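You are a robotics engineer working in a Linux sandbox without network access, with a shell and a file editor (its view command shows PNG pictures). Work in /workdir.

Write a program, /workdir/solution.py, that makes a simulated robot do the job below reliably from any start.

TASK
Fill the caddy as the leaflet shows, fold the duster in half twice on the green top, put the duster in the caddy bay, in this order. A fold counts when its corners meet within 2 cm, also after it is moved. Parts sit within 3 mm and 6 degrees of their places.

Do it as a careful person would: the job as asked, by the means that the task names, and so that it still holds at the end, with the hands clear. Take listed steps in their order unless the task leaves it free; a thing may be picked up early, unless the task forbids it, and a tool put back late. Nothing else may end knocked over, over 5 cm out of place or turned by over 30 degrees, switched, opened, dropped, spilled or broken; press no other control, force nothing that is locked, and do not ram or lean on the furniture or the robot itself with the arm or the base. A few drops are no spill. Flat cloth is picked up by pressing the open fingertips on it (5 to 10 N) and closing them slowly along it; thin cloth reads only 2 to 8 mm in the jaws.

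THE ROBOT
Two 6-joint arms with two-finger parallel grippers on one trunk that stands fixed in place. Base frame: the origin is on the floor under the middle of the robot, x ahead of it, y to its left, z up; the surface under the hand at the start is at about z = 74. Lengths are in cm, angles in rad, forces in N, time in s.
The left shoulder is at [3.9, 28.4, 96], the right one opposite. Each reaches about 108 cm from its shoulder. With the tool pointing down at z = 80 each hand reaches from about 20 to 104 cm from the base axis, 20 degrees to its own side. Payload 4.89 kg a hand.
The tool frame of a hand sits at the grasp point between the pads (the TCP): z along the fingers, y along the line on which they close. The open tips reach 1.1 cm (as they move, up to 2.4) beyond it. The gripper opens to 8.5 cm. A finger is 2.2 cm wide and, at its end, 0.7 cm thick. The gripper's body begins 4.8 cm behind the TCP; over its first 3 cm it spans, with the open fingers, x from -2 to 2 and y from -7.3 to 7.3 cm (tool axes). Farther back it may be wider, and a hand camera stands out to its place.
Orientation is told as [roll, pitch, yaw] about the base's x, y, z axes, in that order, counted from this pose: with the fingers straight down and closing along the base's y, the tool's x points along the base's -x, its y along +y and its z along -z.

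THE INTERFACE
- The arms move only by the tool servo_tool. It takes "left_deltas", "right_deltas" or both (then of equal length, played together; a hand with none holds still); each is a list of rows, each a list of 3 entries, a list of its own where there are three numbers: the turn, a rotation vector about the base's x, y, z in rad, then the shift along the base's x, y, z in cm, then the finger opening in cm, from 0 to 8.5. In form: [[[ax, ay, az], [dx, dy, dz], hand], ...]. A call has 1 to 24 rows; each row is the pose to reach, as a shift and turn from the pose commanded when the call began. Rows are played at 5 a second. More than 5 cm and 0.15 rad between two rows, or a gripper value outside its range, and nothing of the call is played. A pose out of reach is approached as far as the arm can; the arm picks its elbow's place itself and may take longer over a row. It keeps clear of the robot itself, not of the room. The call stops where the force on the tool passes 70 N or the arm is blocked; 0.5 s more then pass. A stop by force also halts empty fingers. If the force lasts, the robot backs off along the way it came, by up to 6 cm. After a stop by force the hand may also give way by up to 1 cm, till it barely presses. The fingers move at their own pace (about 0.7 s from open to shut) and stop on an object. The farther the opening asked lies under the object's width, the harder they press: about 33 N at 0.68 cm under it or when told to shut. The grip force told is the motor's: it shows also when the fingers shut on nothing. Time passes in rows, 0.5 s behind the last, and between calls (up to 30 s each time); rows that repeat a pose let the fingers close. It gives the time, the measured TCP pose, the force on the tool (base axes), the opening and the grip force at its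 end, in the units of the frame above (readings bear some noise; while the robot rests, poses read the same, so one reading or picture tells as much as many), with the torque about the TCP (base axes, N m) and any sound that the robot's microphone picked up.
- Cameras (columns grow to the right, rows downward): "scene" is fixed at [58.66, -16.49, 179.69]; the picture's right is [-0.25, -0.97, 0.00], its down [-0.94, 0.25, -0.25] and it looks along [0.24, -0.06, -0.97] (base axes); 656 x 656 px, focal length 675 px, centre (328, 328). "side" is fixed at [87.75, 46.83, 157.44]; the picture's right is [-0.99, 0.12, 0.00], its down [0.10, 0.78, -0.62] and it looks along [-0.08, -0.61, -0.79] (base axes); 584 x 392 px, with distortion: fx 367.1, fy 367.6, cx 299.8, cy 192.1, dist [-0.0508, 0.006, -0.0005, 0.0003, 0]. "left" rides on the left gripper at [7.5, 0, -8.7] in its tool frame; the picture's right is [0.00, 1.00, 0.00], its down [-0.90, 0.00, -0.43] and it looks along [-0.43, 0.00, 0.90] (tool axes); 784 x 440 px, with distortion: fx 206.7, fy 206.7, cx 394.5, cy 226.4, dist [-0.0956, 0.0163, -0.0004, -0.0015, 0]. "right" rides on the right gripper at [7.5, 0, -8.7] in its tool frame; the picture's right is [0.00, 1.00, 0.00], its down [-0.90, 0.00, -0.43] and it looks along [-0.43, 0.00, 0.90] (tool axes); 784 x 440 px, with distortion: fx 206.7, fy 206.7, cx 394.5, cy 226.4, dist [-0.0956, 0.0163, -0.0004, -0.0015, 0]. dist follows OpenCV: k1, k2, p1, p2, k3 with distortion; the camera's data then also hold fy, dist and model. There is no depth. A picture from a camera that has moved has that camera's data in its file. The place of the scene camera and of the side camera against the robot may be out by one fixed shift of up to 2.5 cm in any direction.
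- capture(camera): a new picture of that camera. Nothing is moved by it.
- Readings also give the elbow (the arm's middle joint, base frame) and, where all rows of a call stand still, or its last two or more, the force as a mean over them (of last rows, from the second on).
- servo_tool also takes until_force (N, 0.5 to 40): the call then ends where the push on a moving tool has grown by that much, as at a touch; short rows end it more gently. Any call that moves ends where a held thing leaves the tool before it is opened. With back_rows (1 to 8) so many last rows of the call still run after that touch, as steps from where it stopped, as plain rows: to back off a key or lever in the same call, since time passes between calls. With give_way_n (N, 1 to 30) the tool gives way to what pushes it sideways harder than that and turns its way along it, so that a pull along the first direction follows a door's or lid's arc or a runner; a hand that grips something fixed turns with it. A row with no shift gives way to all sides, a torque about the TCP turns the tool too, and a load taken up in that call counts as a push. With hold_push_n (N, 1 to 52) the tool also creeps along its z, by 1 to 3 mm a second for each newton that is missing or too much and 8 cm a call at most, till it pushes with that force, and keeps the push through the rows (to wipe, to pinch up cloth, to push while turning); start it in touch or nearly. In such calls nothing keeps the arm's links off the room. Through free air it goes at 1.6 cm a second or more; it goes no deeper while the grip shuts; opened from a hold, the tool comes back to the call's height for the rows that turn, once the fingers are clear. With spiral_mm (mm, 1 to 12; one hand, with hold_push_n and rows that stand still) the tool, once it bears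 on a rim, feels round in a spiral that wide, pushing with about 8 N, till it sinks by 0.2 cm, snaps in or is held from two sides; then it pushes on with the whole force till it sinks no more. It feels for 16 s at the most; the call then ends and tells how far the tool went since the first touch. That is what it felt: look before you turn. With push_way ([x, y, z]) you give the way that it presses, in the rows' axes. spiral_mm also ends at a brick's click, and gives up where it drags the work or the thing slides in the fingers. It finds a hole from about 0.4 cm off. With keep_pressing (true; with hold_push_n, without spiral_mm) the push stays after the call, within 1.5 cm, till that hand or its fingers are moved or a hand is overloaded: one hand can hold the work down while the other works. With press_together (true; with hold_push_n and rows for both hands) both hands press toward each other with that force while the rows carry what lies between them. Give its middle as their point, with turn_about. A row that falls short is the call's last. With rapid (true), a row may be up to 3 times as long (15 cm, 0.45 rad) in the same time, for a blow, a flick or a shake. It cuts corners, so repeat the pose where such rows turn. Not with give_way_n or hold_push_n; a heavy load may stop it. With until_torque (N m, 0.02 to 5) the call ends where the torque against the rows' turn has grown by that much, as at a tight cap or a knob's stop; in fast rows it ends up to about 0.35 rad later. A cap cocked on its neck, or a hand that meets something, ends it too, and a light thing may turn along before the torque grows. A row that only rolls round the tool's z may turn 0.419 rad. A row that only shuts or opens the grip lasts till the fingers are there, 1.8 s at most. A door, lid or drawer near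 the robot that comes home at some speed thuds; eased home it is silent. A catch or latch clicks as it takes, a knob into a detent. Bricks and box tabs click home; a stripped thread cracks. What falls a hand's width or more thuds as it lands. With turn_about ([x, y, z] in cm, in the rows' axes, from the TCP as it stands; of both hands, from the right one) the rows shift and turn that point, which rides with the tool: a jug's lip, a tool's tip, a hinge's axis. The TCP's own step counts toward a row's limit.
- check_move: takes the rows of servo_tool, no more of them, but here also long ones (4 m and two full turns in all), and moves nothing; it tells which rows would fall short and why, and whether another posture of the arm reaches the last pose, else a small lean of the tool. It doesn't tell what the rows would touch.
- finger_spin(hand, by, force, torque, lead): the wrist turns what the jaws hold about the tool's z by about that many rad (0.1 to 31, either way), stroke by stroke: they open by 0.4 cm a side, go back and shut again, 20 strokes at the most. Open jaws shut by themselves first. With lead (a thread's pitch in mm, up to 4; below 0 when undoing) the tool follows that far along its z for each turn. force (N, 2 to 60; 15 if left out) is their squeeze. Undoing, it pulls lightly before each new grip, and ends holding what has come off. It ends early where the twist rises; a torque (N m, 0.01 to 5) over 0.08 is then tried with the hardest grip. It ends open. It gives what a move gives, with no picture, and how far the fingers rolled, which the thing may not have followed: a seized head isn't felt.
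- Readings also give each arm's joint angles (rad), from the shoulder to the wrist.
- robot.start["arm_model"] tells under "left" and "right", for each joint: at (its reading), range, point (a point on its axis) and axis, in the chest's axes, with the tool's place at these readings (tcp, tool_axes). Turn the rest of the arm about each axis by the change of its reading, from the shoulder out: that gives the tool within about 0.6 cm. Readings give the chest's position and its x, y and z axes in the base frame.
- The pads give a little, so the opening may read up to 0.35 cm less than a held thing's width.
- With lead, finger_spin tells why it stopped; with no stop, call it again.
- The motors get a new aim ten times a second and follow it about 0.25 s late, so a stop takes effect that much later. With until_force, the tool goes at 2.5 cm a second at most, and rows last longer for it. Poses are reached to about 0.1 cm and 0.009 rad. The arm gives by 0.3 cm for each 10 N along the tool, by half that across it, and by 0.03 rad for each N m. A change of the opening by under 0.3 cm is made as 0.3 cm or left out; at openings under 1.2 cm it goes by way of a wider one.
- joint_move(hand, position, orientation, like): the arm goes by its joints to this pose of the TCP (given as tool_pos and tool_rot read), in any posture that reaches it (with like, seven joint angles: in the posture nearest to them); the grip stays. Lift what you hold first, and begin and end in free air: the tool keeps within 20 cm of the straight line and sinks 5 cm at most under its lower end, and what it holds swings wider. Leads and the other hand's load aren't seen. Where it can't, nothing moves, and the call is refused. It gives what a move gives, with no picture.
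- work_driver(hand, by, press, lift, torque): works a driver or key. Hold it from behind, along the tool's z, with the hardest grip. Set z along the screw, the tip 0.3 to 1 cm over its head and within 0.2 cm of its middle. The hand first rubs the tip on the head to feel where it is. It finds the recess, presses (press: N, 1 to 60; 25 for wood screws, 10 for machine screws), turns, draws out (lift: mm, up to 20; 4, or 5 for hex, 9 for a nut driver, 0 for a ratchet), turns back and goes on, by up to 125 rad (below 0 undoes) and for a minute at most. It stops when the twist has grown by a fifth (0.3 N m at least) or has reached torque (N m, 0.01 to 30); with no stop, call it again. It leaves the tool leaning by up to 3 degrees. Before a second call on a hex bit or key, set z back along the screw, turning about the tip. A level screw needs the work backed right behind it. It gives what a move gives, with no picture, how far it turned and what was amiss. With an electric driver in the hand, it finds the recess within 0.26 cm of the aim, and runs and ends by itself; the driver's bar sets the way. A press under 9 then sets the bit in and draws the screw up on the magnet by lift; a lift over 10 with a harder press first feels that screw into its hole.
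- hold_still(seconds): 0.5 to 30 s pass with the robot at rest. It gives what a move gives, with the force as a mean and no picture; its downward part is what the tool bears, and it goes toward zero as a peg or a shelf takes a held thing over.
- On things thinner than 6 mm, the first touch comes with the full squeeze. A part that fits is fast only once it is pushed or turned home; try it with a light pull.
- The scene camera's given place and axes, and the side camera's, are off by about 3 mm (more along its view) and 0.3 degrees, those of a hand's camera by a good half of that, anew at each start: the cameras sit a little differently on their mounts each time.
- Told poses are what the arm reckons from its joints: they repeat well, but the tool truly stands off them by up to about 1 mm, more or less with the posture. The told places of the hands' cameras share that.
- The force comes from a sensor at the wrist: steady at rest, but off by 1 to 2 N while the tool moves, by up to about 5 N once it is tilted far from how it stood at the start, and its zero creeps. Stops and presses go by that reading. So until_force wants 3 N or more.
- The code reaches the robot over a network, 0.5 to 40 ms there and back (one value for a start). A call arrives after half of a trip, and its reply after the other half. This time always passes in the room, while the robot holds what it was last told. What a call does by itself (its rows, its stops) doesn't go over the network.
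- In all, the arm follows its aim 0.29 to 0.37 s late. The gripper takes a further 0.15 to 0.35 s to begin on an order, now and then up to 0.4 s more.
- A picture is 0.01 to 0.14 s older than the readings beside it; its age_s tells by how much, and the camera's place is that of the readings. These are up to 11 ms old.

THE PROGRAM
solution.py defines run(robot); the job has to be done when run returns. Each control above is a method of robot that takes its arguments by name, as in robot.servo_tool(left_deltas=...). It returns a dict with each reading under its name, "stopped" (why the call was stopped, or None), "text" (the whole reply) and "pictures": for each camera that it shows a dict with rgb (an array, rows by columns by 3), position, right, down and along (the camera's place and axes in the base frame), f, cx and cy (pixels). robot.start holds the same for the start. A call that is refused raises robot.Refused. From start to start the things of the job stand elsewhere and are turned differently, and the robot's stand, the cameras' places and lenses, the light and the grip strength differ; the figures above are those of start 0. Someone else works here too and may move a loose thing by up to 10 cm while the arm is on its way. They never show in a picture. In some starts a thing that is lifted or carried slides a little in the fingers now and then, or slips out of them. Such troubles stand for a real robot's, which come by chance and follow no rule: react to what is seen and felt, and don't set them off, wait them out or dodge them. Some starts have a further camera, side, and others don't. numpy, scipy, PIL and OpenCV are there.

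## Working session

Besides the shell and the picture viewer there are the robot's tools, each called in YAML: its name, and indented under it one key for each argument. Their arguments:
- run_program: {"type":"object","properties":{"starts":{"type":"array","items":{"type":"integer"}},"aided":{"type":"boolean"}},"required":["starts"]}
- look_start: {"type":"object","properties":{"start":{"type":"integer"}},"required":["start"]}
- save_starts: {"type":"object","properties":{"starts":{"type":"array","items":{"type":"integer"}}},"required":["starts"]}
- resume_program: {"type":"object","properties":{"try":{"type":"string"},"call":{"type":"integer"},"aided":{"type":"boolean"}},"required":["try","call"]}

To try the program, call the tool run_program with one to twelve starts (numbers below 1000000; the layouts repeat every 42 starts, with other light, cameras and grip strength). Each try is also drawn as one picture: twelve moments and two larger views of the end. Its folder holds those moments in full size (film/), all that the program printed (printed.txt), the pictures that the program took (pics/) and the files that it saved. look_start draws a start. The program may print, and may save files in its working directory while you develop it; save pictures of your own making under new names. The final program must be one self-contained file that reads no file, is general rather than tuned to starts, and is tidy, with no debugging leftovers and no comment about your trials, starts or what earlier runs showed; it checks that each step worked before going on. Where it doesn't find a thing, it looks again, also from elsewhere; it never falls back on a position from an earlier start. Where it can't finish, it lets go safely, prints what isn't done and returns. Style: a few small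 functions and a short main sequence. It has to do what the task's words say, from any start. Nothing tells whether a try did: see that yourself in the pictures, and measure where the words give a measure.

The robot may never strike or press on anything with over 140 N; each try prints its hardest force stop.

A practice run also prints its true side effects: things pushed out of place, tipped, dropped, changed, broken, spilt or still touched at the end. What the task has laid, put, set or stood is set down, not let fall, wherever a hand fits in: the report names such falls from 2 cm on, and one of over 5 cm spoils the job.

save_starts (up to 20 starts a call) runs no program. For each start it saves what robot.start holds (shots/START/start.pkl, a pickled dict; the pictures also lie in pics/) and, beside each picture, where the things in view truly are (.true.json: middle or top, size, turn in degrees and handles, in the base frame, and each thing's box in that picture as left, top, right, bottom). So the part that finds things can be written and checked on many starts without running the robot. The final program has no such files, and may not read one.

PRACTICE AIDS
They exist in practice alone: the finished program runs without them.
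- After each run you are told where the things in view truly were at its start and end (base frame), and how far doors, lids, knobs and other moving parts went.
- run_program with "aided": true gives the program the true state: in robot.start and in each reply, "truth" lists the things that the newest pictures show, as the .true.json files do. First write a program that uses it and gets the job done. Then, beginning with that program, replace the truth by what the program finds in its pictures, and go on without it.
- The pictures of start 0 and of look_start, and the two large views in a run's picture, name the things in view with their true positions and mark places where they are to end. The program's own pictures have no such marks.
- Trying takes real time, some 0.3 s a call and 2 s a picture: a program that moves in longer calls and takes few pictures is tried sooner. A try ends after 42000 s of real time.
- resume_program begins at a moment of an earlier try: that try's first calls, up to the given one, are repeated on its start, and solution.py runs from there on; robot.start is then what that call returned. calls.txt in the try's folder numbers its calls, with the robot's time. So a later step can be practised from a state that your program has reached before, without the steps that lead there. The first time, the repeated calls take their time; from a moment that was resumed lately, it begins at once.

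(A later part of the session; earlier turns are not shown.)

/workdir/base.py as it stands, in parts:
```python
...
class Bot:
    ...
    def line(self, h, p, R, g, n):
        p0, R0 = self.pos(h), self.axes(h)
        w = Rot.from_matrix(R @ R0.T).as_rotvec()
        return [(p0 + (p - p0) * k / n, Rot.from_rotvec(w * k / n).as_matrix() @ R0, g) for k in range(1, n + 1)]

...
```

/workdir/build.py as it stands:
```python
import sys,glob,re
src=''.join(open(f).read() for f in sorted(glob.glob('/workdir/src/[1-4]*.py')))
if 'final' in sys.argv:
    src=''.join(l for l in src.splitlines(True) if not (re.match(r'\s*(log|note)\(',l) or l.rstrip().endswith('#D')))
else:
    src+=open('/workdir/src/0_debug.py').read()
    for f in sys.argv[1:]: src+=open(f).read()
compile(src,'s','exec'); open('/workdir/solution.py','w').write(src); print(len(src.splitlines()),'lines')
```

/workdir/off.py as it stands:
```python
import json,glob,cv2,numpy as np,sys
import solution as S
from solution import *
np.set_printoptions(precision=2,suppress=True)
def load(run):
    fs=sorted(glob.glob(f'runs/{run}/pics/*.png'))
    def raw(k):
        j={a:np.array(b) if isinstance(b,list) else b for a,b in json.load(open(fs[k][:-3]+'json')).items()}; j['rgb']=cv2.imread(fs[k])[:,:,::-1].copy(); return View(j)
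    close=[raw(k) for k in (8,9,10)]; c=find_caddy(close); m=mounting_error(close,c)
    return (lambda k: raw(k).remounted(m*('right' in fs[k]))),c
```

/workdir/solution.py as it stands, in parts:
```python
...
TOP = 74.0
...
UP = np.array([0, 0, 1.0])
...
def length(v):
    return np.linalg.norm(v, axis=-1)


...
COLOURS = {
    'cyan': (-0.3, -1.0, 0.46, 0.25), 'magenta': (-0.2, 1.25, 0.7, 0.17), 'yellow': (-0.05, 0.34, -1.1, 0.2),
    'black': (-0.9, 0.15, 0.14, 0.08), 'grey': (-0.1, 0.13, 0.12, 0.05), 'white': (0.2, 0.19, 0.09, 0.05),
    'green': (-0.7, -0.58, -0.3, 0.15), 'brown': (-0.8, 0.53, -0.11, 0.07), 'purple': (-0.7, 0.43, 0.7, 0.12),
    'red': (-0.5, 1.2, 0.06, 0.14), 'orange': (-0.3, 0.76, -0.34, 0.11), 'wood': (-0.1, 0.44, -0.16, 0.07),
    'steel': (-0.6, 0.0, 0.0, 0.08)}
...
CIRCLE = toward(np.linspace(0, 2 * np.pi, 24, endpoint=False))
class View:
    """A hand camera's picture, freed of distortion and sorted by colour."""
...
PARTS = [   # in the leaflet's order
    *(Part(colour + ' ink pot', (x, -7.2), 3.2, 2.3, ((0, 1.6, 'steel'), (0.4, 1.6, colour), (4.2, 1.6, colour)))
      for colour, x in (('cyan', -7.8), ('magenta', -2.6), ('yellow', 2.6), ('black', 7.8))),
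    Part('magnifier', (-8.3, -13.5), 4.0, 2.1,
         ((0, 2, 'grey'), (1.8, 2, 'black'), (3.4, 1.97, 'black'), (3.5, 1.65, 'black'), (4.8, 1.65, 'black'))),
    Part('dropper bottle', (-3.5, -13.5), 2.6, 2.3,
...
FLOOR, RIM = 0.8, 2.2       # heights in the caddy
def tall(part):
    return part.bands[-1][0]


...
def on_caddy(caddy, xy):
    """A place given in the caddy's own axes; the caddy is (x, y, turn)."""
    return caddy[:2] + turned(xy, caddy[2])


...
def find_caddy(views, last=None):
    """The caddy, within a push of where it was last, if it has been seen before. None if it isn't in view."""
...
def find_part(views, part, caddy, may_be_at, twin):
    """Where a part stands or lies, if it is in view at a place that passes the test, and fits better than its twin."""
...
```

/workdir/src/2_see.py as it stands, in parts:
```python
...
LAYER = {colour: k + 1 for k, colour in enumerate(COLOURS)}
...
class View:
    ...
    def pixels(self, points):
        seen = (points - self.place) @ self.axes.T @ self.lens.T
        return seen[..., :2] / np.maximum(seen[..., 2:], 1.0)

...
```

```bash
cd /workdir && python build.py >/dev/null; cat zp.py; python - <<'E'
import json,glob
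for run in ('065_start123','065_start127','065_start121'):
    fs=sorted(glob.glob(f'runs/{run}/pics/*.png'))
    print(run,len(fs),' '.join('%d%s:%d,%d,%d'%(k,f[-9] if 'right' in f else 'l',*json.load(open(f[:-3]+'json'))['position']) for k,f in enumerate(fs) if (22 if '123' in run else 32)<k<(36 if '123' in run else 50)))
E
ls shots | wc -l
```

```text
import sys,json,glob,cv2,numpy as np
ims=[]
for a in sys.argv[1:]:
    run,p,ks=a.split(':'); p=np.array(eval(p)); fs=sorted(glob.glob(f'runs/{run}/pics/*.png'))
    for k in eval('['+ks+']'):
        j=json.load(open(fs[k][:-3]+'json')); im=cv2.imread(fs[k]); L=np.array([[j['f'],0,j['cx']],[0,j['fy'],j['cy']],[0,0,1]])
        im=cv2.undistort(im,L,np.array(j['dist'])); s=L@np.array([j['right'],j['down'],j['along']])@(p-j['position'])
        n=int(14*j['f']/s[2]); im=cv2.getRectSubPix(im,(n,n),(s[0]/s[2],s[1]/s[2]))
        ims.append(cv2.resize(im,(200,200),interpolation=cv2.INTER_CUBIC))
n=min(len(ims),5); ims+=[ims[0]*0]*(-len(ims)%n)
cv2.imwrite('v/m.png',np.vstack([np.hstack(ims[i:i+n]) for i in range(0,len(ims),n)]))
065_start123 103 23l:70,2,112 24r:69,-19,113 25r:69,-41,113 26r:69,-63,112 27l:74,6,112 28r:73,-15,112 29r:73,-37,113 30r:74,-59,113 31l:78,10,113 32r:77,-11,112 33r:77,-33,113 34r:77,-55,113 35l:69,2,113
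065_start127 85 33r:87,-11,94 34r:83,1,93 35r:87,-11,94 36r:83,1,93 37l:87,10,93 38l:84,-2,91 39l:69,2,113 40r:69,-19,113 41r:69,-41,113 42r:69,-63,113 43r:70,-67,96 44r:61,-78,97 45r:61,-79,97 46r:70,-68,96 47r:57,-65,97 48r:47,-74,97 49l:73,6,112
065_start121 134 33r:58,-16,97 34r:52,-21,96 35r:47,-7,97 36r:47,-7,96 37r:52,-21,97 38r:52,-20,96 39r:48,-7,97 40r:59,-57,94 41r:59,-52,97 42r:51,-63,97 43l:74,6,113 44r:73,-15,113 45r:73,-37,112 46r:73,-59,113 47r:56,-35,97 48r:55,-21,97 49r:51,-6,97
20
```

```bash
cd /workdir && python zp.py 065_start123:67.4,-2.1,76:4,5,27 065_start127:95.5,1.4,76.4:33,34,37,38,39 065_start127:68.4,-64.1,77:43,44; python - <<'E'
from off import *
for run,p,ks in (('065_start123',[67.4,-2.1,77.5],(4,5,27)),('065_start127',[95.5,1.4,77.5],(33,34,37,38)),('065_start127',[93.7,1.4,75],(33,34,37,38))):
    V,c=load(run)
    for k in ks:
        v=V(k); u=v.pixels(np.array(p)).round().astype(int); print(run,k,v.shade[u[1],u[0]],v.likeness[[LAYER[x] for x in ('yellow','black','grey')],u[1],u[0]])
E
```

```text
065_start123 4 [ 0.49  0.24 -0.36] [-1. -1. -1.]
065_start123 5 [ 0.46  0.29 -0.55] [-0.25 -1.   -1.  ]
065_start123 27 [ 0.49  0.24 -0.35] [-1. -1. -1.]
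065_start127 33 [-0.04 -0.    0.  ] [-1. -1. -1.]
065_start127 34 [-0.17 -0.01 -0.02] [-1. -1. -1.]
065_start127 37 [-0.83 -0.03  0.31] [-1.   -0.09 -1.  ]
065_start127 38 [-0.65 -0.07  0.34] [-1.   -0.84 -1.  ]
065_start127 33 [-0.11  0.02  0.02] [-1. -1. -1.]
065_start127 34 [-0.22 -0.01 -0.02] [-1. -1. -1.]
065_start127 37 [-0.08  0.12  0.1 ] [-1.    0.21  1.  ]
065_start127 38 [-0.17  0.14  0.13] [-1.    0.56  1.  ]
```

View /workdir/v/m.png

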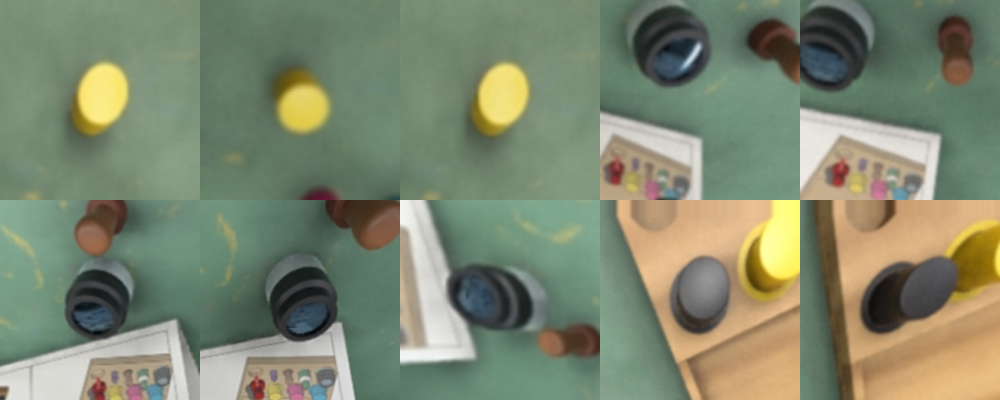

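```bash
cd /workdir && python - <<'E'
import json,glob
fs=sorted(glob.glob(f'runs/065_start121/pics/*.png'))
print(' '.join('%d(%s):%d,%d,%d'%(k,f.split('/')[-1][:3],*json.load(open(f[:-3]+'json'))['position']) for k,f in enumerate(fs) if 12<k<44))
E
python zp.py 065_start121:68.5,-28.7,76.4:6 065_start121:58,-16,76:34,35,36,37,38,39 065_start121:59,-49,76:40,41,42; ls runs/065_start121/film
```

```text
13(032):51,-32,97 14(035):50,-17,97 15(043):58,-54,94 16(050):58,-53,97 17(053):63,-40,97 18(055):76,-29,97 19(057):75,-15,97 20(065):59,-47,94 21(073):58,-58,97 22(075):64,-46,97 23(078):71,-40,96 24(080):72,-26,97 25(087):59,-52,94 26(095):58,-63,97 27(097):65,-51,96 28(099):65,-25,97 29(102):62,-11,96 30(112):63,-38,97 31(115):63,-24,97 32(117):59,-30,97 33(119):58,-16,97 34(132):52,-21,96 35(134):47,-7,97 36(147):47,-7,96 37(149):52,-21,97 38(162):52,-20,96 39(165):48,-7,97 40(172):59,-57,94 41(178):59,-52,97 42(180):51,-63,97 43(184):74,6,113
00_0s.png
01_25s.png
02_62s.png
03_87s.png
04_130s.png
05_164s.png
06_231s.png
07_287s.png
08_405s.png
09_505s.png
10_665s.png
11_727s.png
```

View /workdir/v/m.png

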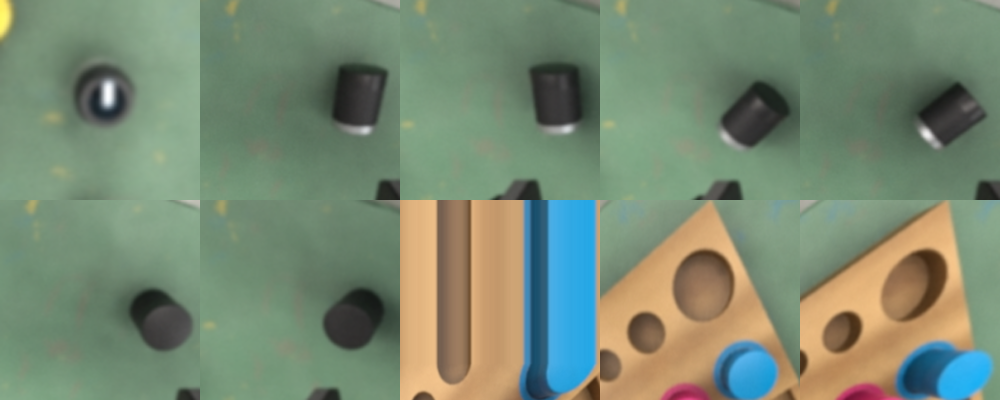

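save_starts:
  starts: [200,201,202,203,204,205,206,207,208,209,210,211,212,213,214,215,216,217,218,219]

```text
shots/200: start.pkl, pics/000_scene.true.json, pics/000_right.true.json, pics/000_left.true.json, pics/000_side.true.json
shots/201: start.pkl, pics/000_scene.true.json, pics/000_right.true.json, pics/000_left.true.json, pics/000_side.true.json
shots/202: start.pkl, pics/000_scene.true.json, pics/000_right.true.json, pics/000_left.true.json, pics/000_side.true.json
shots/203: start.pkl, pics/000_scene.true.json, pics/000_right.true.json, pics/000_left.true.json, pics/000_side.true.json
shots/204: start.pkl, pics/000_scene.true.json, pics/000_right.true.json, pics/000_left.true.json, pics/000_side.true.json
shots/205: start.pkl, pics/000_scene.true.json, pics/000_right.true.json, pics/000_left.true.json, pics/000_side.true.json
shots/206: start.pkl, pics/000_scene.true.json, pics/000_right.true.json, pics/000_left.true.json, pics/000_side.true.json
shots/207: start.pkl, pics/000_scene.true.json, pics/000_right.true.json, pics/000_left.true.json, pics/000_side.true.json
shots/208: start.pkl, pics/000_scene.true.json, pics/000_right.true.json, pics/000_left.true.json, pics/000_side.true.json
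shots/209: start.pkl, pics/000_scene.true.json, pics/000_right.true.json, pics/000_left.true.json, pics/000_side.true.json
shots/210: start.pkl, pics/000_scene.true.json, pics/000_right.true.json, pics/000_left.true.json, pics/000_side.true.json
shots/211: start.pkl, pics/000_scene.true.json, pics/000_right.true.json, pics/000_left.true.json, pics/000_side.true.json
shots/212: start.pkl, pics/000_scene.true.json, pics/000_right.true.json, pics/000_left.true.json, pics/000_side.true.json
shots/213: start.pkl, pics/000_scene.true.json, pics/000_right.true.json, pics/000_left.true.json, pics/000_side.true.json
shots/214: start.pkl, pics/000_scene.true.json, pics/000_right.true.json, pics/000_left.true.json, pics/000_side.true.json
shots/215: start.pkl, pics/000_scene.true.json, pics/000_right.true.json, pics/000_left.true.json, pics/000_side.true.json
shots/216: start.pkl, pics/000_scene.true.json, pics/000_right.true.json, pics/000_left.true.json, pics/000_side.true.json
shots/217: start.pkl, pics/000_scene.true.json, pics/000_right.true.json, pics/000_left.true.json, pics/000_side.true.json
shots/218: start.pkl, pics/000_scene.true.json, pics/000_right.true.json, pics/000_left.true.json, pics/000_side.true.json
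shots/219: start.pkl, pics/000_scene.true.json, pics/000_right.true.json, pics/000_left.true.json, pics/000_side.true.json
```

```bash
cd /workdir && python - <<'E'
import json,glob
fs=sorted(glob.glob(f'runs/065_start121/pics/*.png'))
print(' '.join('%d(%s):%d,%d,%d'%(k,f.split('/')[-1][:3],*json.load(open(f[:-3]+'json'))['position']) for k,f in enumerate(fs) if 45<k<72))
E
python zp.py 065_start121:68.5,-28.7,76.4:28,30,31,45 065_start121:62,-22,76:47,48,49,50
```

```text
46(192):73,-59,113 47(195):56,-35,97 48(197):55,-21,97 49(209):51,-6,97 50(212):55,-19,96 51(224):56,-19,96 52(226):52,-6,97 53(233):59,-57,94 54(241):66,-56,97 55(243):58,-68,97 56(245):63,-35,97 57(247):63,-22,96 58(250):74,6,113 59(254):73,-15,113 60(256):73,-37,113 61(258):73,-59,113 62(261):77,10,113 63(265):77,-11,113 64(267):77,-33,113 65(269):77,-55,113 66(272):70,2,113 67(275):69,-19,113 68(277):69,-41,113 69(280):69,-63,113 70(283):74,6,113 71(286):73,-15,113
```

View /workdir/v/m.png

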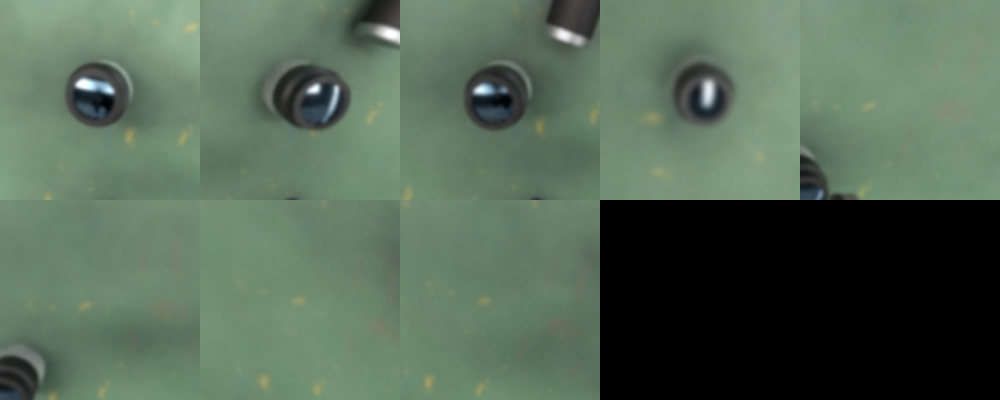

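```bash
cd /workdir && python zp.py 065_start121:68.5,-28.7,76.4:47,48 065_start121:62,-12,76:49,50,51,52 065_start121:59,-49,76:54,55 065_start121:75,-30,76:56,57; python - <<'E'
from off import *
import solution as S
V,c=load('065_start121')
for ks,near in (((47,48),(68.5,-28.7)),((49,50),(60,-12)),((51,52),(60,-12)),((54,55),(59,-49))):
    s=find_part([V(k) for k in ks],PARTS[4],c,lambda p:length(p-near)<13 and all(length(p-on_caddy(c,q.hole))>2 for q in PARTS[:4]),None)
    print(ks,s); print('   ',[(round(r,2),*np.r_[sp.foot,sp.axis].round(1).tolist()) for r,sp in sorted(S._T['rated'],key=lambda p:-p[0])[:3]])
E
```

```text
(47, 48) Spot(foot=array([ 68.76, -28.85,  74.  ]), axis=array([0., 0., 1.]))
    [(np.float64(1.03), 68.8, -28.8, 74.0, 0.0, 0.0, 1.0), (np.float64(1.02), 68.8, -28.9, 74.0, 0.0, 0.0, 1.0), (np.float64(0.96), 68.5, -28.8, 74.1, 0.1, -0.0, 1.0)]
(49, 50) Spot(foot=array([ 58.25, -11.89,  74.  ]), axis=array([0., 0., 1.]))
    [(np.float64(0.73), 58.3, -11.9, 74.0, 0.0, 0.0, 1.0), (np.float64(0.73), 58.3, -11.9, 74.0, 0.0, 0.0, 1.0), (np.float64(0.66), 58.3, -11.8, 74.0, -0.0, -0.0, 1.0)]
(51, 52) Spot(foot=array([ 60.88, -11.24,  76.47]), axis=array([-0.94, -0.29, -0.19]))
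    [(np.float64(0.99), 60.9, -11.2, 76.5, -0.9, -0.3, -0.2), (np.float64(0.87), 60.9, -11.2, 76.9, -0.9, -0.3, -0.3), (np.float64(0.87), 60.9, -11.2, 76.8, -0.9, -0.3, -0.3)]
(54, 55) Spot(foot=array([ 58.86, -48.48,  74.8 ]), axis=array([0., 0., 1.]))
    [(np.float64(0.98), 58.9, -48.5, 74.8, 0.0, 0.0, 1.0)]
```

View /workdir/v/m.png

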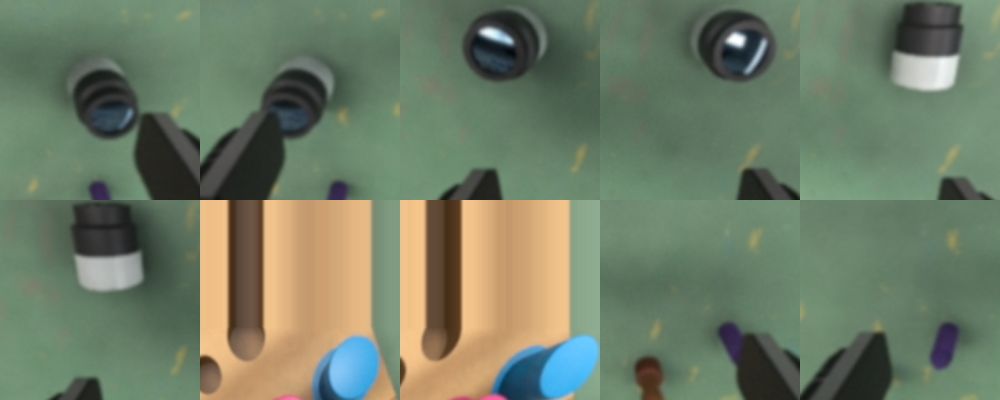

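save_starts:
  starts: [220,221,222,223,224,225,226,227,228,229,230,231,232,233,234,235,236,237,238,239]

```text
shots/220: start.pkl, pics/000_scene.true.json, pics/000_right.true.json, pics/000_left.true.json, pics/000_side.true.json
shots/221: start.pkl, pics/000_scene.true.json, pics/000_right.true.json, pics/000_left.true.json, pics/000_side.true.json
shots/222: start.pkl, pics/000_scene.true.json, pics/000_right.true.json, pics/000_left.true.json, pics/000_side.true.json
shots/223: start.pkl, pics/000_scene.true.json, pics/000_right.true.json, pics/000_left.true.json, pics/000_side.true.json
shots/224: start.pkl, pics/000_scene.true.json, pics/000_right.true.json, pics/000_left.true.json, pics/000_side.true.json
shots/225: start.pkl, pics/000_scene.true.json, pics/000_right.true.json, pics/000_left.true.json, pics/000_side.true.json
shots/226: start.pkl, pics/000_scene.true.json, pics/000_right.true.json, pics/000_left.true.json, pics/000_side.true.json
shots/227: start.pkl, pics/000_scene.true.json, pics/000_right.true.json, pics/000_left.true.json, pics/000_side.true.json
shots/228: start.pkl, pics/000_scene.true.json, pics/000_right.true.json, pics/000_left.true.json, pics/000_side.true.json
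shots/229: start.pkl, pics/000_scene.true.json, pics/000_right.true.json, pics/000_left.true.json, pics/000_side.true.json
shots/230: start.pkl, pics/000_scene.true.json, pics/000_right.true.json, pics/000_left.true.json, pics/000_side.true.json
shots/231: start.pkl, pics/000_scene.true.json, pics/000_right.true.json, pics/000_left.true.json, pics/000_side.true.json
shots/232: start.pkl, pics/000_scene.true.json, pics/000_right.true.json, pics/000_left.true.json, pics/000_side.true.json
shots/233: start.pkl, pics/000_scene.true.json, pics/000_right.true.json, pics/000_left.true.json, pics/000_side.true.json
shots/234: start.pkl, pics/000_scene.true.json, pics/000_right.true.json, pics/000_left.true.json, pics/000_side.true.json
shots/235: start.pkl, pics/000_scene.true.json, pics/000_right.true.json, pics/000_left.true.json, pics/000_side.true.json
shots/236: start.pkl, pics/000_scene.true.json, pics/000_right.true.json, pics/000_left.true.json, pics/000_side.true.json
shots/237: start.pkl, pics/000_scene.true.json, pics/000_right.true.json, pics/000_left.true.json, pics/000_side.true.json
shots/238: start.pkl, pics/000_scene.true.json, pics/000_right.true.json, pics/000_left.true.json, pics/000_side.true.json
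shots/239: start.pkl, pics/000_scene.true.json, pics/000_right.true.json, pics/000_left.true.json, pics/000_side.true.json
```

save_starts:
  starts: [240,241,242,243,244,245,246,247,248,249,250,251,252,253,254,255,256,257,258,259]

```text
shots/240: start.pkl, pics/000_scene.true.json, pics/000_right.true.json, pics/000_left.true.json, pics/000_side.true.json
shots/241: start.pkl, pics/000_scene.true.json, pics/000_right.true.json, pics/000_left.true.json, pics/000_side.true.json
shots/242: start.pkl, pics/000_scene.true.json, pics/000_right.true.json, pics/000_left.true.json, pics/000_side.true.json
shots/243: start.pkl, pics/000_scene.true.json, pics/000_right.true.json, pics/000_left.true.json, pics/000_side.true.json
shots/244: start.pkl, pics/000_scene.true.json, pics/000_right.true.json, pics/000_left.true.json, pics/000_side.true.json
shots/245: start.pkl, pics/000_scene.true.json, pics/000_right.true.json, pics/000_left.true.json, pics/000_side.true.json
shots/246: start.pkl, pics/000_scene.true.json, pics/000_right.true.json, pics/000_left.true.json, pics/000_side.true.json
shots/247: start.pkl, pics/000_scene.true.json, pics/000_right.true.json, pics/000_left.true.json, pics/000_side.true.json
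shots/248: start.pkl, pics/000_scene.true.json, pics/000_right.true.json, pics/000_left.true.json, pics/000_side.true.json
shots/249: start.pkl, pics/000_scene.true.json, pics/000_right.true.json, pics/000_left.true.json, pics/000_side.true.json
shots/250: start.pkl, pics/000_scene.true.json, pics/000_right.true.json, pics/000_left.true.json, pics/000_side.true.json
shots/251: start.pkl, pics/000_scene.true.json, pics/000_right.true.json, pics/000_left.true.json, pics/000_side.true.json
shots/252: start.pkl, pics/000_scene.true.json, pics/000_right.true.json, pics/000_left.true.json, pics/000_side.true.json
shots/253: start.pkl, pics/000_scene.true.json, pics/000_right.true.json, pics/000_left.true.json, pics/000_side.true.json
shots/254: start.pkl, pics/000_scene.true.json, pics/000_right.true.json, pics/000_left.true.json, pics/000_side.true.json
shots/255: start.pkl, pics/000_scene.true.json, pics/000_right.true.json, pics/000_left.true.json, pics/000_side.true.json
shots/256: start.pkl, pics/000_scene.true.json, pics/000_right.true.json, pics/000_left.true.json, pics/000_side.true.json
shots/257: start.pkl, pics/000_scene.true.json, pics/000_right.true.json, pics/000_left.true.json, pics/000_side.true.json
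shots/258: start.pkl, pics/000_scene.true.json, pics/000_right.true.json, pics/000_left.true.json, pics/000_side.true.json
shots/259: start.pkl, pics/000_scene.true.json, pics/000_right.true.json, pics/000_left.true.json, pics/000_side.true.json
```

save_starts:
  starts: [260,261,262,263,264,265,266,267,268,269,270,271,272,273,274,275,276,277,278,279]

```text
shots/260: start.pkl, pics/000_scene.true.json, pics/000_right.true.json, pics/000_left.true.json, pics/000_side.true.json
shots/261: start.pkl, pics/000_scene.true.json, pics/000_right.true.json, pics/000_left.true.json, pics/000_side.true.json
shots/262: start.pkl, pics/000_scene.true.json, pics/000_right.true.json, pics/000_left.true.json, pics/000_side.true.json
shots/263: start.pkl, pics/000_scene.true.json, pics/000_right.true.json, pics/000_left.true.json, pics/000_side.true.json
shots/264: start.pkl, pics/000_scene.true.json, pics/000_right.true.json, pics/000_left.true.json, pics/000_side.true.json
shots/265: start.pkl, pics/000_scene.true.json, pics/000_right.true.json, pics/000_left.true.json, pics/000_side.true.json
shots/266: start.pkl, pics/000_scene.true.json, pics/000_right.true.json, pics/000_left.true.json, pics/000_side.true.json
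shots/267: start.pkl, pics/000_scene.true.json, pics/000_right.true.json, pics/000_left.true.json, pics/000_side.true.json
shots/268: start.pkl, pics/000_scene.true.json, pics/000_right.true.json, pics/000_left.true.json, pics/000_side.true.json
shots/269: start.pkl, pics/000_scene.true.json, pics/000_right.true.json, pics/000_left.true.json, pics/000_side.true.json
shots/270: start.pkl, pics/000_scene.true.json, pics/000_right.true.json, pics/000_left.true.json, pics/000_side.true.json
shots/271: start.pkl, pics/000_scene.true.json, pics/000_right.true.json, pics/000_left.true.json, pics/000_side.true.json
shots/272: start.pkl, pics/000_scene.true.json, pics/000_right.true.json, pics/000_left.true.json, pics/000_side.true.json
shots/273: start.pkl, pics/000_scene.true.json, pics/000_right.true.json, pics/000_left.true.json, pics/000_side.true.json
shots/274: start.pkl, pics/000_scene.true.json, pics/000_right.true.json, pics/000_left.true.json, pics/000_side.true.json
shots/275: start.pkl, pics/000_scene.true.json, pics/000_right.true.json, pics/000_left.true.json, pics/000_side.true.json
shots/276: start.pkl, pics/000_scene.true.json, pics/000_right.true.json, pics/000_left.true.json, pics/000_side.true.json
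shots/277: start.pkl, pics/000_scene.true.json, pics/000_right.true.json, pics/000_left.true.json, pics/000_side.true.json
shots/278: start.pkl, pics/000_scene.true.json, pics/000_right.true.json, pics/000_left.true.json, pics/000_side.true.json
shots/279: start.pkl, pics/000_scene.true.json, pics/000_right.true.json, pics/000_left.true.json, pics/000_side.true.json
```

```bash
cd /workdir && head -c 700 shots/200/pics/000_right.true.json | tr -d ' \n'; echo; ls shots | tr '\n' ' ' | head -c 200; echo; for d in runs/*; do n=$(ls $d/k*.pkl 2>/dev/null | wc -l); [ $n -gt 40 ] && echo -n "${d#runs/}:$n " ; done | sed 's/_start/_/g'; python -c "import sklearn" ; python -c "import matplotlib"; python -c "import torch"
```

```text
{"time_s":0.0,"things":[{"name":"caddy","centre":[66.1,-52.5,75.1],"size":[22.0,34.0,2.2],"yaw":-8.0,"tilt":0,"foot_top_z":[74.0,76.2],"box":[270,164,481,296]},{"name":"cyaninkpot","centre":[86.5,-27.9,76.1],"size":[3.2,3.2,4.2],"yaw":-136.0,"tilt":0,"foot_top_z":[74.0,78.2],"box":[473,310,484,331]},{"name":"magentainkpot","centre":[80.4,-8.5,76.1],"size":[3.2,3.2,4.2],"yaw":17.0,"tilt":0,"foot_top_z":[74.0,78.2],"box":[557,283,585,308]},{"name":"yellowinkpot","centre":[78.2,-28.6,76.1],"size":[3.2,3.2,4.2],"yaw":129.0,"tilt":0,"foot_top_z":[74.0,78.2]},{"name":"blackinkpot","centre":[89.3,-14.8
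0 1 10 11 12 13 14 15 16 17 18 19 2 200 201 202 203 204 205 206 207 208 209 210 211 212 213 214 215 216 217 218 219 220 221 222 223 224 225 226 227 228 229 230 231 232 233 234 235 236 237 238 239 240 
030_18:84 030_6:69 031_18:73 031_6:94 034_0:145 034_18:124 034_3:92 034_6:119 035_17:79 036_14:114 036_17:92 036_7:82 036_9:90 037_17:93 038_14:74 038_7:95 038_9:94 039_1:116 039_14:114 039_15:105 039_18:118 039_2:74 039_4:109 039_5:104 039_6:96 042_10:108 042_11:100 042_12:95 042_13:89 042_16:100 042_17:99 042_19:72 042_8:98 044_18:96 044_19:131 044_2:105 044_8:102 054_12:91 054_14:113 054_15:116 054_22:109 054_23:150 054_4:95 054_6:91 054_9:91 061_1:107 061_14:88 061_16:98 061_17:103 061_23:140 061_25:89 061_28:106 061_9:99 062_1:114 062_44:106 062_45:92 062_47:101 062_49:120 062_52:93 062_53:95 062_55:95 062_60:101 062_65:136 064_32:98 064_37:148 064_39:100 Traceback (most recent call last):
  File "<string>", line 1, in <module>
    import sklearn
ModuleNotFoundError: No module named 'sklearn'
Traceback (most recent call last):
  File "<string>", line 1, in <module>
    import matplotlib
ModuleNotFoundError: No module named 'matplotlib'
Traceback (most recent call last):
  File "<string>", line 1, in <module>
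    import torch
ModuleNotFoundError: No module named 'torch'
```

```bash
cd /workdir && cat > mk_crops.py <<'E'
import json,glob,pickle,sys,cv2,numpy as np,os
import solution as S
from solution import *
NAMES=[S._NAMES[p.name] for p in PARTS]
def pic(f):
    j={a:np.array(b) if isinstance(b,list) else b for a,b in json.load(open(f[:-3]+'json')).items()}; j['rgb']=cv2.imread(f)[:,:,::-1].copy(); return j
LAY={}
for s in range(200,280):
    t={t['name']:t for t in json.load(open(f'shots/{s}/pics/000_scene.true.json'))['things']}
    for c in ('left','right'): t.update({t['name']:t for t in json.load(open(f'shots/{s}/pics/000_{c}.true.json'))['things']})
    LAY.setdefault(s%42,{}).update(t)
out=[]
def add(src,p,feet,tall_ok=False):
    L=np.array([[p['f'],0,p['cx']],[0,p['fy'],p['cy']],[0,0,1]]); A=np.array([p['right'],p['down'],p['along']]); P=np.array(p['position'])
    rgb=cv2.undistort(p['rgb'],L,np.asarray(p['dist']))
    light=np.log(cv2.GaussianBlur(rgb.astype(np.float32),(0,0),0.7)+12)[:248]
    shade=light@np.float32([[1/3,1,0],[1/3,-1,-1],[1/3,0,1]]); g=(shade[...,1]<-0.12)&(shade[...,2]<0.03)
    if not g.any(): return
    top=np.median(shade[g],0)
    def px(q):
        s=L@A@(q-P); return s[:2]/max(s[2],1),s[2]
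    for i,foot in feet.items():
        c=foot+UP*tall(PARTS[i])/2; (u,v),d=px(c); r=int(6.5*p['f']/max(d,1)); r0=3*p['f']/max(d,1)
        if d<5 or length(c-P)>55 or (P-c)[2]<0.62*length(c-P): continue
        if not(r0<u<784-r0 and r0<v<248-r0 or tall_ok and r0<v<440-r0 and r0<u<784-r0 and (abs(u-394)<65-r0 or v<252-r0+max(0,abs(u-394)-120-r0)*.9)): continue
        u0,v0=max(0,int(u)-r),max(0,int(v)-r); M=L.copy(); M[:2,2]-=[u0,v0]
        out.append(dict(src=src,i=i,foot=foot,rgb=rgb[v0:int(v)+r,u0:int(u)+r].copy(),lens=M,axes=A,place=P,top=top,green=g.mean()))
def feet_of(truth):
    T={t['name']:t for t in truth}; f={}
    for i,n in enumerate(NAMES):
        if n in T and T[n]['tilt']<4:
            z=T[n]['centre'][2]-tall(PARTS[i])/2
            if abs(z-74)<.15: f[i]=np.r_[T[n]['centre'][:2],74.]
            if abs(z-74.8)<.15: f[i]=np.r_[T[n]['centre'][:2],TOP+FLOOR]
    return f
for d in sorted(glob.glob('shots/*')):
    for c in ('left','right'):
        add((d,c),pic(f'{d}/pics/000_{c}.png'),feet_of(json.load(open(f'{d}/pics/000_{c}.true.json'))['things']),True)
seen=set()
for d in sorted(glob.glob('runs/*'),reverse=True):
    s=int(d.split('start')[1]); ks=sorted(glob.glob(d+'/k*.pkl'))
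    if s in seen or int(d[5:8])<34: continue
    if len(ks)>60:
        seen.add(s)
        for k,f in enumerate(ks):
            x=pickle.load(open(f,'rb'))
            if x.get('truth') and (k<42 or k>len(ks)-19): add((d,k+1),x['pic'],feet_of(x['truth']))
    elif d[5:8] in ('048','063','065'):
        seen.add(s); fs=sorted(glob.glob(d+'/pics/*.png'))
        for k in range(4,8): add((d,k),pic(fs[k]),feet_of(LAY[s%42].values()))
        if s not in (121,123,127):
            ps=[pic(f) for f in fs[-18:]]; c=find_caddy([View(p) for p in ps[:8:2]])
            if c is not None:
                for k,p in enumerate(ps): add((d,k-18),p,{i:np.r_[on_caddy(c,q.hole),TOP+FLOOR] for i,q in enumerate(PARTS)})
pickle.dump(out,open('crops.pkl','wb')); print(len(out),len(seen),np.bincount([x['i'] for x in out]),sum(x['src'][0].startswith('shots') for x in out))
E
time python mk_crops.py; ls -la crops.pkl
```

```text
10110 63 [1184 1261 1276 1024 1047 1077 1161 1108  972] 424
-rw-r--r-- 1 agent agent 547708564 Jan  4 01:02 crops.pkl
real	2m5.529s
user	1m53.177s
sys	0m6.630s
```

```bash
cd /workdir && cat > cr.py <<'E'
import pickle,cv2,numpy as np
import solution as S
from solution import *
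np.set_printoptions(precision=2,suppress=True,linewidth=150)
X=pickle.load(open('crops.pkl','rb'))
def bare(x):
    v=View.__new__(View); v.lens,v.axes,v.place=x['lens'],x['axes'],x['place']
    v.shade=np.log(cv2.GaussianBlur(x['rgb'].astype(np.float32),(0,0),0.7)+12)@np.float32([[1/3,1,0],[1/3,-1,-1],[1/3,0,1]])-x['top']
    return v
def disc(v,x,z,r):
    m=np.zeros(v.shade.shape[:2],np.uint8); cv2.fillConvexPoly(m,cv2.convexHull(np.int32(v.pixels(x['foot']+np.c_[r*CIRCLE,np.full(24,z)])*16)),1,8,4); return m>0
def montage(xs,n=12,size=84,extra=None):
    ims=[cv2.resize(x['rgb'][...,::-1],(size,size),interpolation=cv2.INTER_AREA) for x in xs]
    ims+=[ims[0]*0]*(-len(ims)%n); cv2.imwrite('v/m.png',np.vstack([np.hstack(ims[i:i+n]) for i in range(0,len(ims),n)]))
E
cat > t36.py <<'E'
from cr import *
im=np.full((520,1100,3),255,np.uint8)
cols=[(230,170,0),(200,0,230),(0,200,220),(0,0,0),(140,110,60),(0,150,0),(30,70,130),(160,0,100),(0,0,255)]
P1=lambda s:(int(240+s[1]*170),int(230-s[2]*170)); 
P2=lambda s:(int(580+np.hypot(s[1]-.15,s[2]-.12)*250),int(170-s[0]*200))
for g in np.arange(-1.5,2,.5):
    cv2.line(im,P1((0,g,-2)),P1((0,g,2)),(220,)*3); cv2.line(im,P1((0,-1.4,g)),P1((0,1.8,g)),(220,)*3)
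    cv2.line(im,(580,int(170-g*200)),(1100,int(170-g*200)),(220,)*3); cv2.line(im,(int(580+abs(g)*250),0),(int(580+abs(g)*250),520),(220,)*3)
cv2.circle(im,P1((0,0,0)),5,(0,255,0),2); cv2.circle(im,P2((0,0,0)),5,(0,255,0),2)
for x in X:
    if x['foot'][2]>74.1 and x['i']>3: continue
    v=bare(x); p=PARTS[x['i']]; z,r=(tall(p),p.bands[-1][1]*.7) if x['i'] not in (5,7) else (tall(p)-1.2,.4)
    m=disc(v,x,z,r)
    if m.sum()<4: continue
    s=np.median(v.shade[m],0); cv2.circle(im,P1(s),1,cols[x['i']],-1); cv2.circle(im,P2(s),1,cols[x['i']],-1)
for c,(*s,st) in COLOURS.items():
    if c not in('steel',): cv2.circle(im,P1(s),int(3*st*170),(120,120,120),1)
cv2.imwrite('v/m.png',im)
E
python t36.py
```

```text
(no output)
```

View /workdir/v/m.png

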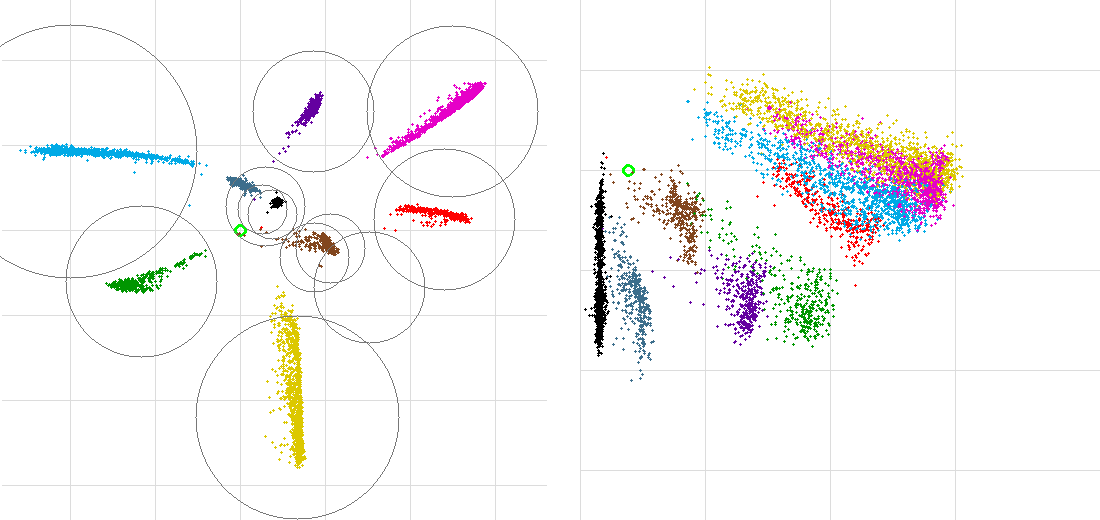

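```bash
cd /workdir && cat > t37.py <<'E'
from cr import *
rng=np.random.default_rng(0)
def hull(v,x,zs,r):
    m=np.zeros(v.shade.shape[:2],np.uint8); cv2.fillConvexPoly(m,cv2.convexHull(np.int32(v.pixels(np.vstack([x['foot']+np.c_[r*CIRCLE,np.full(24,z)] for z in zs]))*16)),1,8,4); return m>0
D={}
def put(n,v,m):
    s=v.shade[m]
    if len(s)>3: D.setdefault(n,[]).append(s[rng.integers(len(s),size=12)])
for x in X:
    i=x['i']
    if i not in (3,4,5,6): continue
    v=bare(x); p=PARTS[i]; seated=x['foot'][2]>74.1
    if i==3: put('black top',v,disc(v,x,4.2,1.3)); put('black side',v,hull(v,x,(1.6,4),1.3)&~disc(v,x,4.2,1.8))
    if i==4:
        put('lens',v,disc(v,x,4.8,1.0)); put('mag side',v,hull(v,x,(2,3.4),1.75)&~disc(v,x,4.8,1.45))
        if not seated: put('skirt',v,hull(v,x,(.1,1.8),1.8)&~hull(v,x,(1.7,4.8),2.15))
    if i==6 and not seated: put('brown top',v,disc(v,x,5.2,.6)); put('brown foot',v,hull(v,x,(.2,1.4),.85)&~disc(v,x,5.2,1.1))
    if i in (3,4) and not seated: put('round',v,hull(v,x,(0,5),3.3)&~hull(v,x,(0,5),2.4))
    if i==3 and seated: put('round wood',v,hull(v,x,(1.4,5),3.1)&~hull(v,x,(1.4,4.5),2.4))
ims=[]
for n,s in D.items():
    s=np.vstack(s); print(n,np.percentile(s,[2,50,98],axis=0).T.round(2).tolist())
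    row=[]
    for a,b,ra,rb in ((1,2,(-.3,.7),(-.4,.6)),(1,0,(-.3,.7),(-1.7,.8))):
        h=np.histogram2d(s[:,b],s[:,a],100,[rb,ra])[0][::-1]; g=cv2.cvtColor(np.uint8(255-255*np.log1p(h)/np.log1p(h.max())),cv2.COLOR_GRAY2BGR)
        g[:,30]=g[:,30]*[1,.7,.7]; r0=int(100*rb[1]/(rb[1]-rb[0])); g[r0]=g[r0]*[1,.7,.7]; g[:,-1]=0; g[-1]=0; row.append(g)
    g=cv2.resize(np.vstack(row),None,fx=2,fy=2,interpolation=0); cv2.putText(g,n,(2,12),0,.45,(0,0,255)); ims.append(g)
ims+=[ims[0]*0]*(-len(ims)%5); cv2.imwrite('v/m.png',np.vstack([np.hstack(ims[i:i+5]) for i in range(0,len(ims),5)]))
E
python t37.py
```

```text
lens [[-1.73, -0.67, 0.63], [-0.16, -0.04, 0.18], [0.15, 0.29, 0.37]]
mag side [[-1.33, -0.8, -0.22], [0.01, 0.2, 0.42], [-0.15, 0.14, 0.21]]
skirt [[-0.49, -0.16, 0.13], [0.05, 0.12, 0.15], [0.03, 0.1, 0.15]]
round [[-0.42, -0.09, 0.1], [-0.04, -0.0, 0.1], [-0.06, -0.0, 0.04]]
brown top [[-0.53, -0.21, 0.01], [0.05, 0.5, 0.58], [-0.16, -0.08, -0.0]]
brown foot [[-1.27, -0.79, -0.39], [0.18, 0.53, 0.65], [-0.25, -0.08, 0.01]]
black top [[-0.91, -0.6, -0.04], [0.11, 0.22, 0.28], [0.04, 0.15, 0.18]]
black side [[-1.5, -1.18, -0.71], [0.04, 0.33, 0.42], [-0.22, 0.02, 0.13]]
round wood [[-0.73, -0.03, 0.24], [-0.02, 0.41, 0.71], [-1.26, -0.15, 0.02]]
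```

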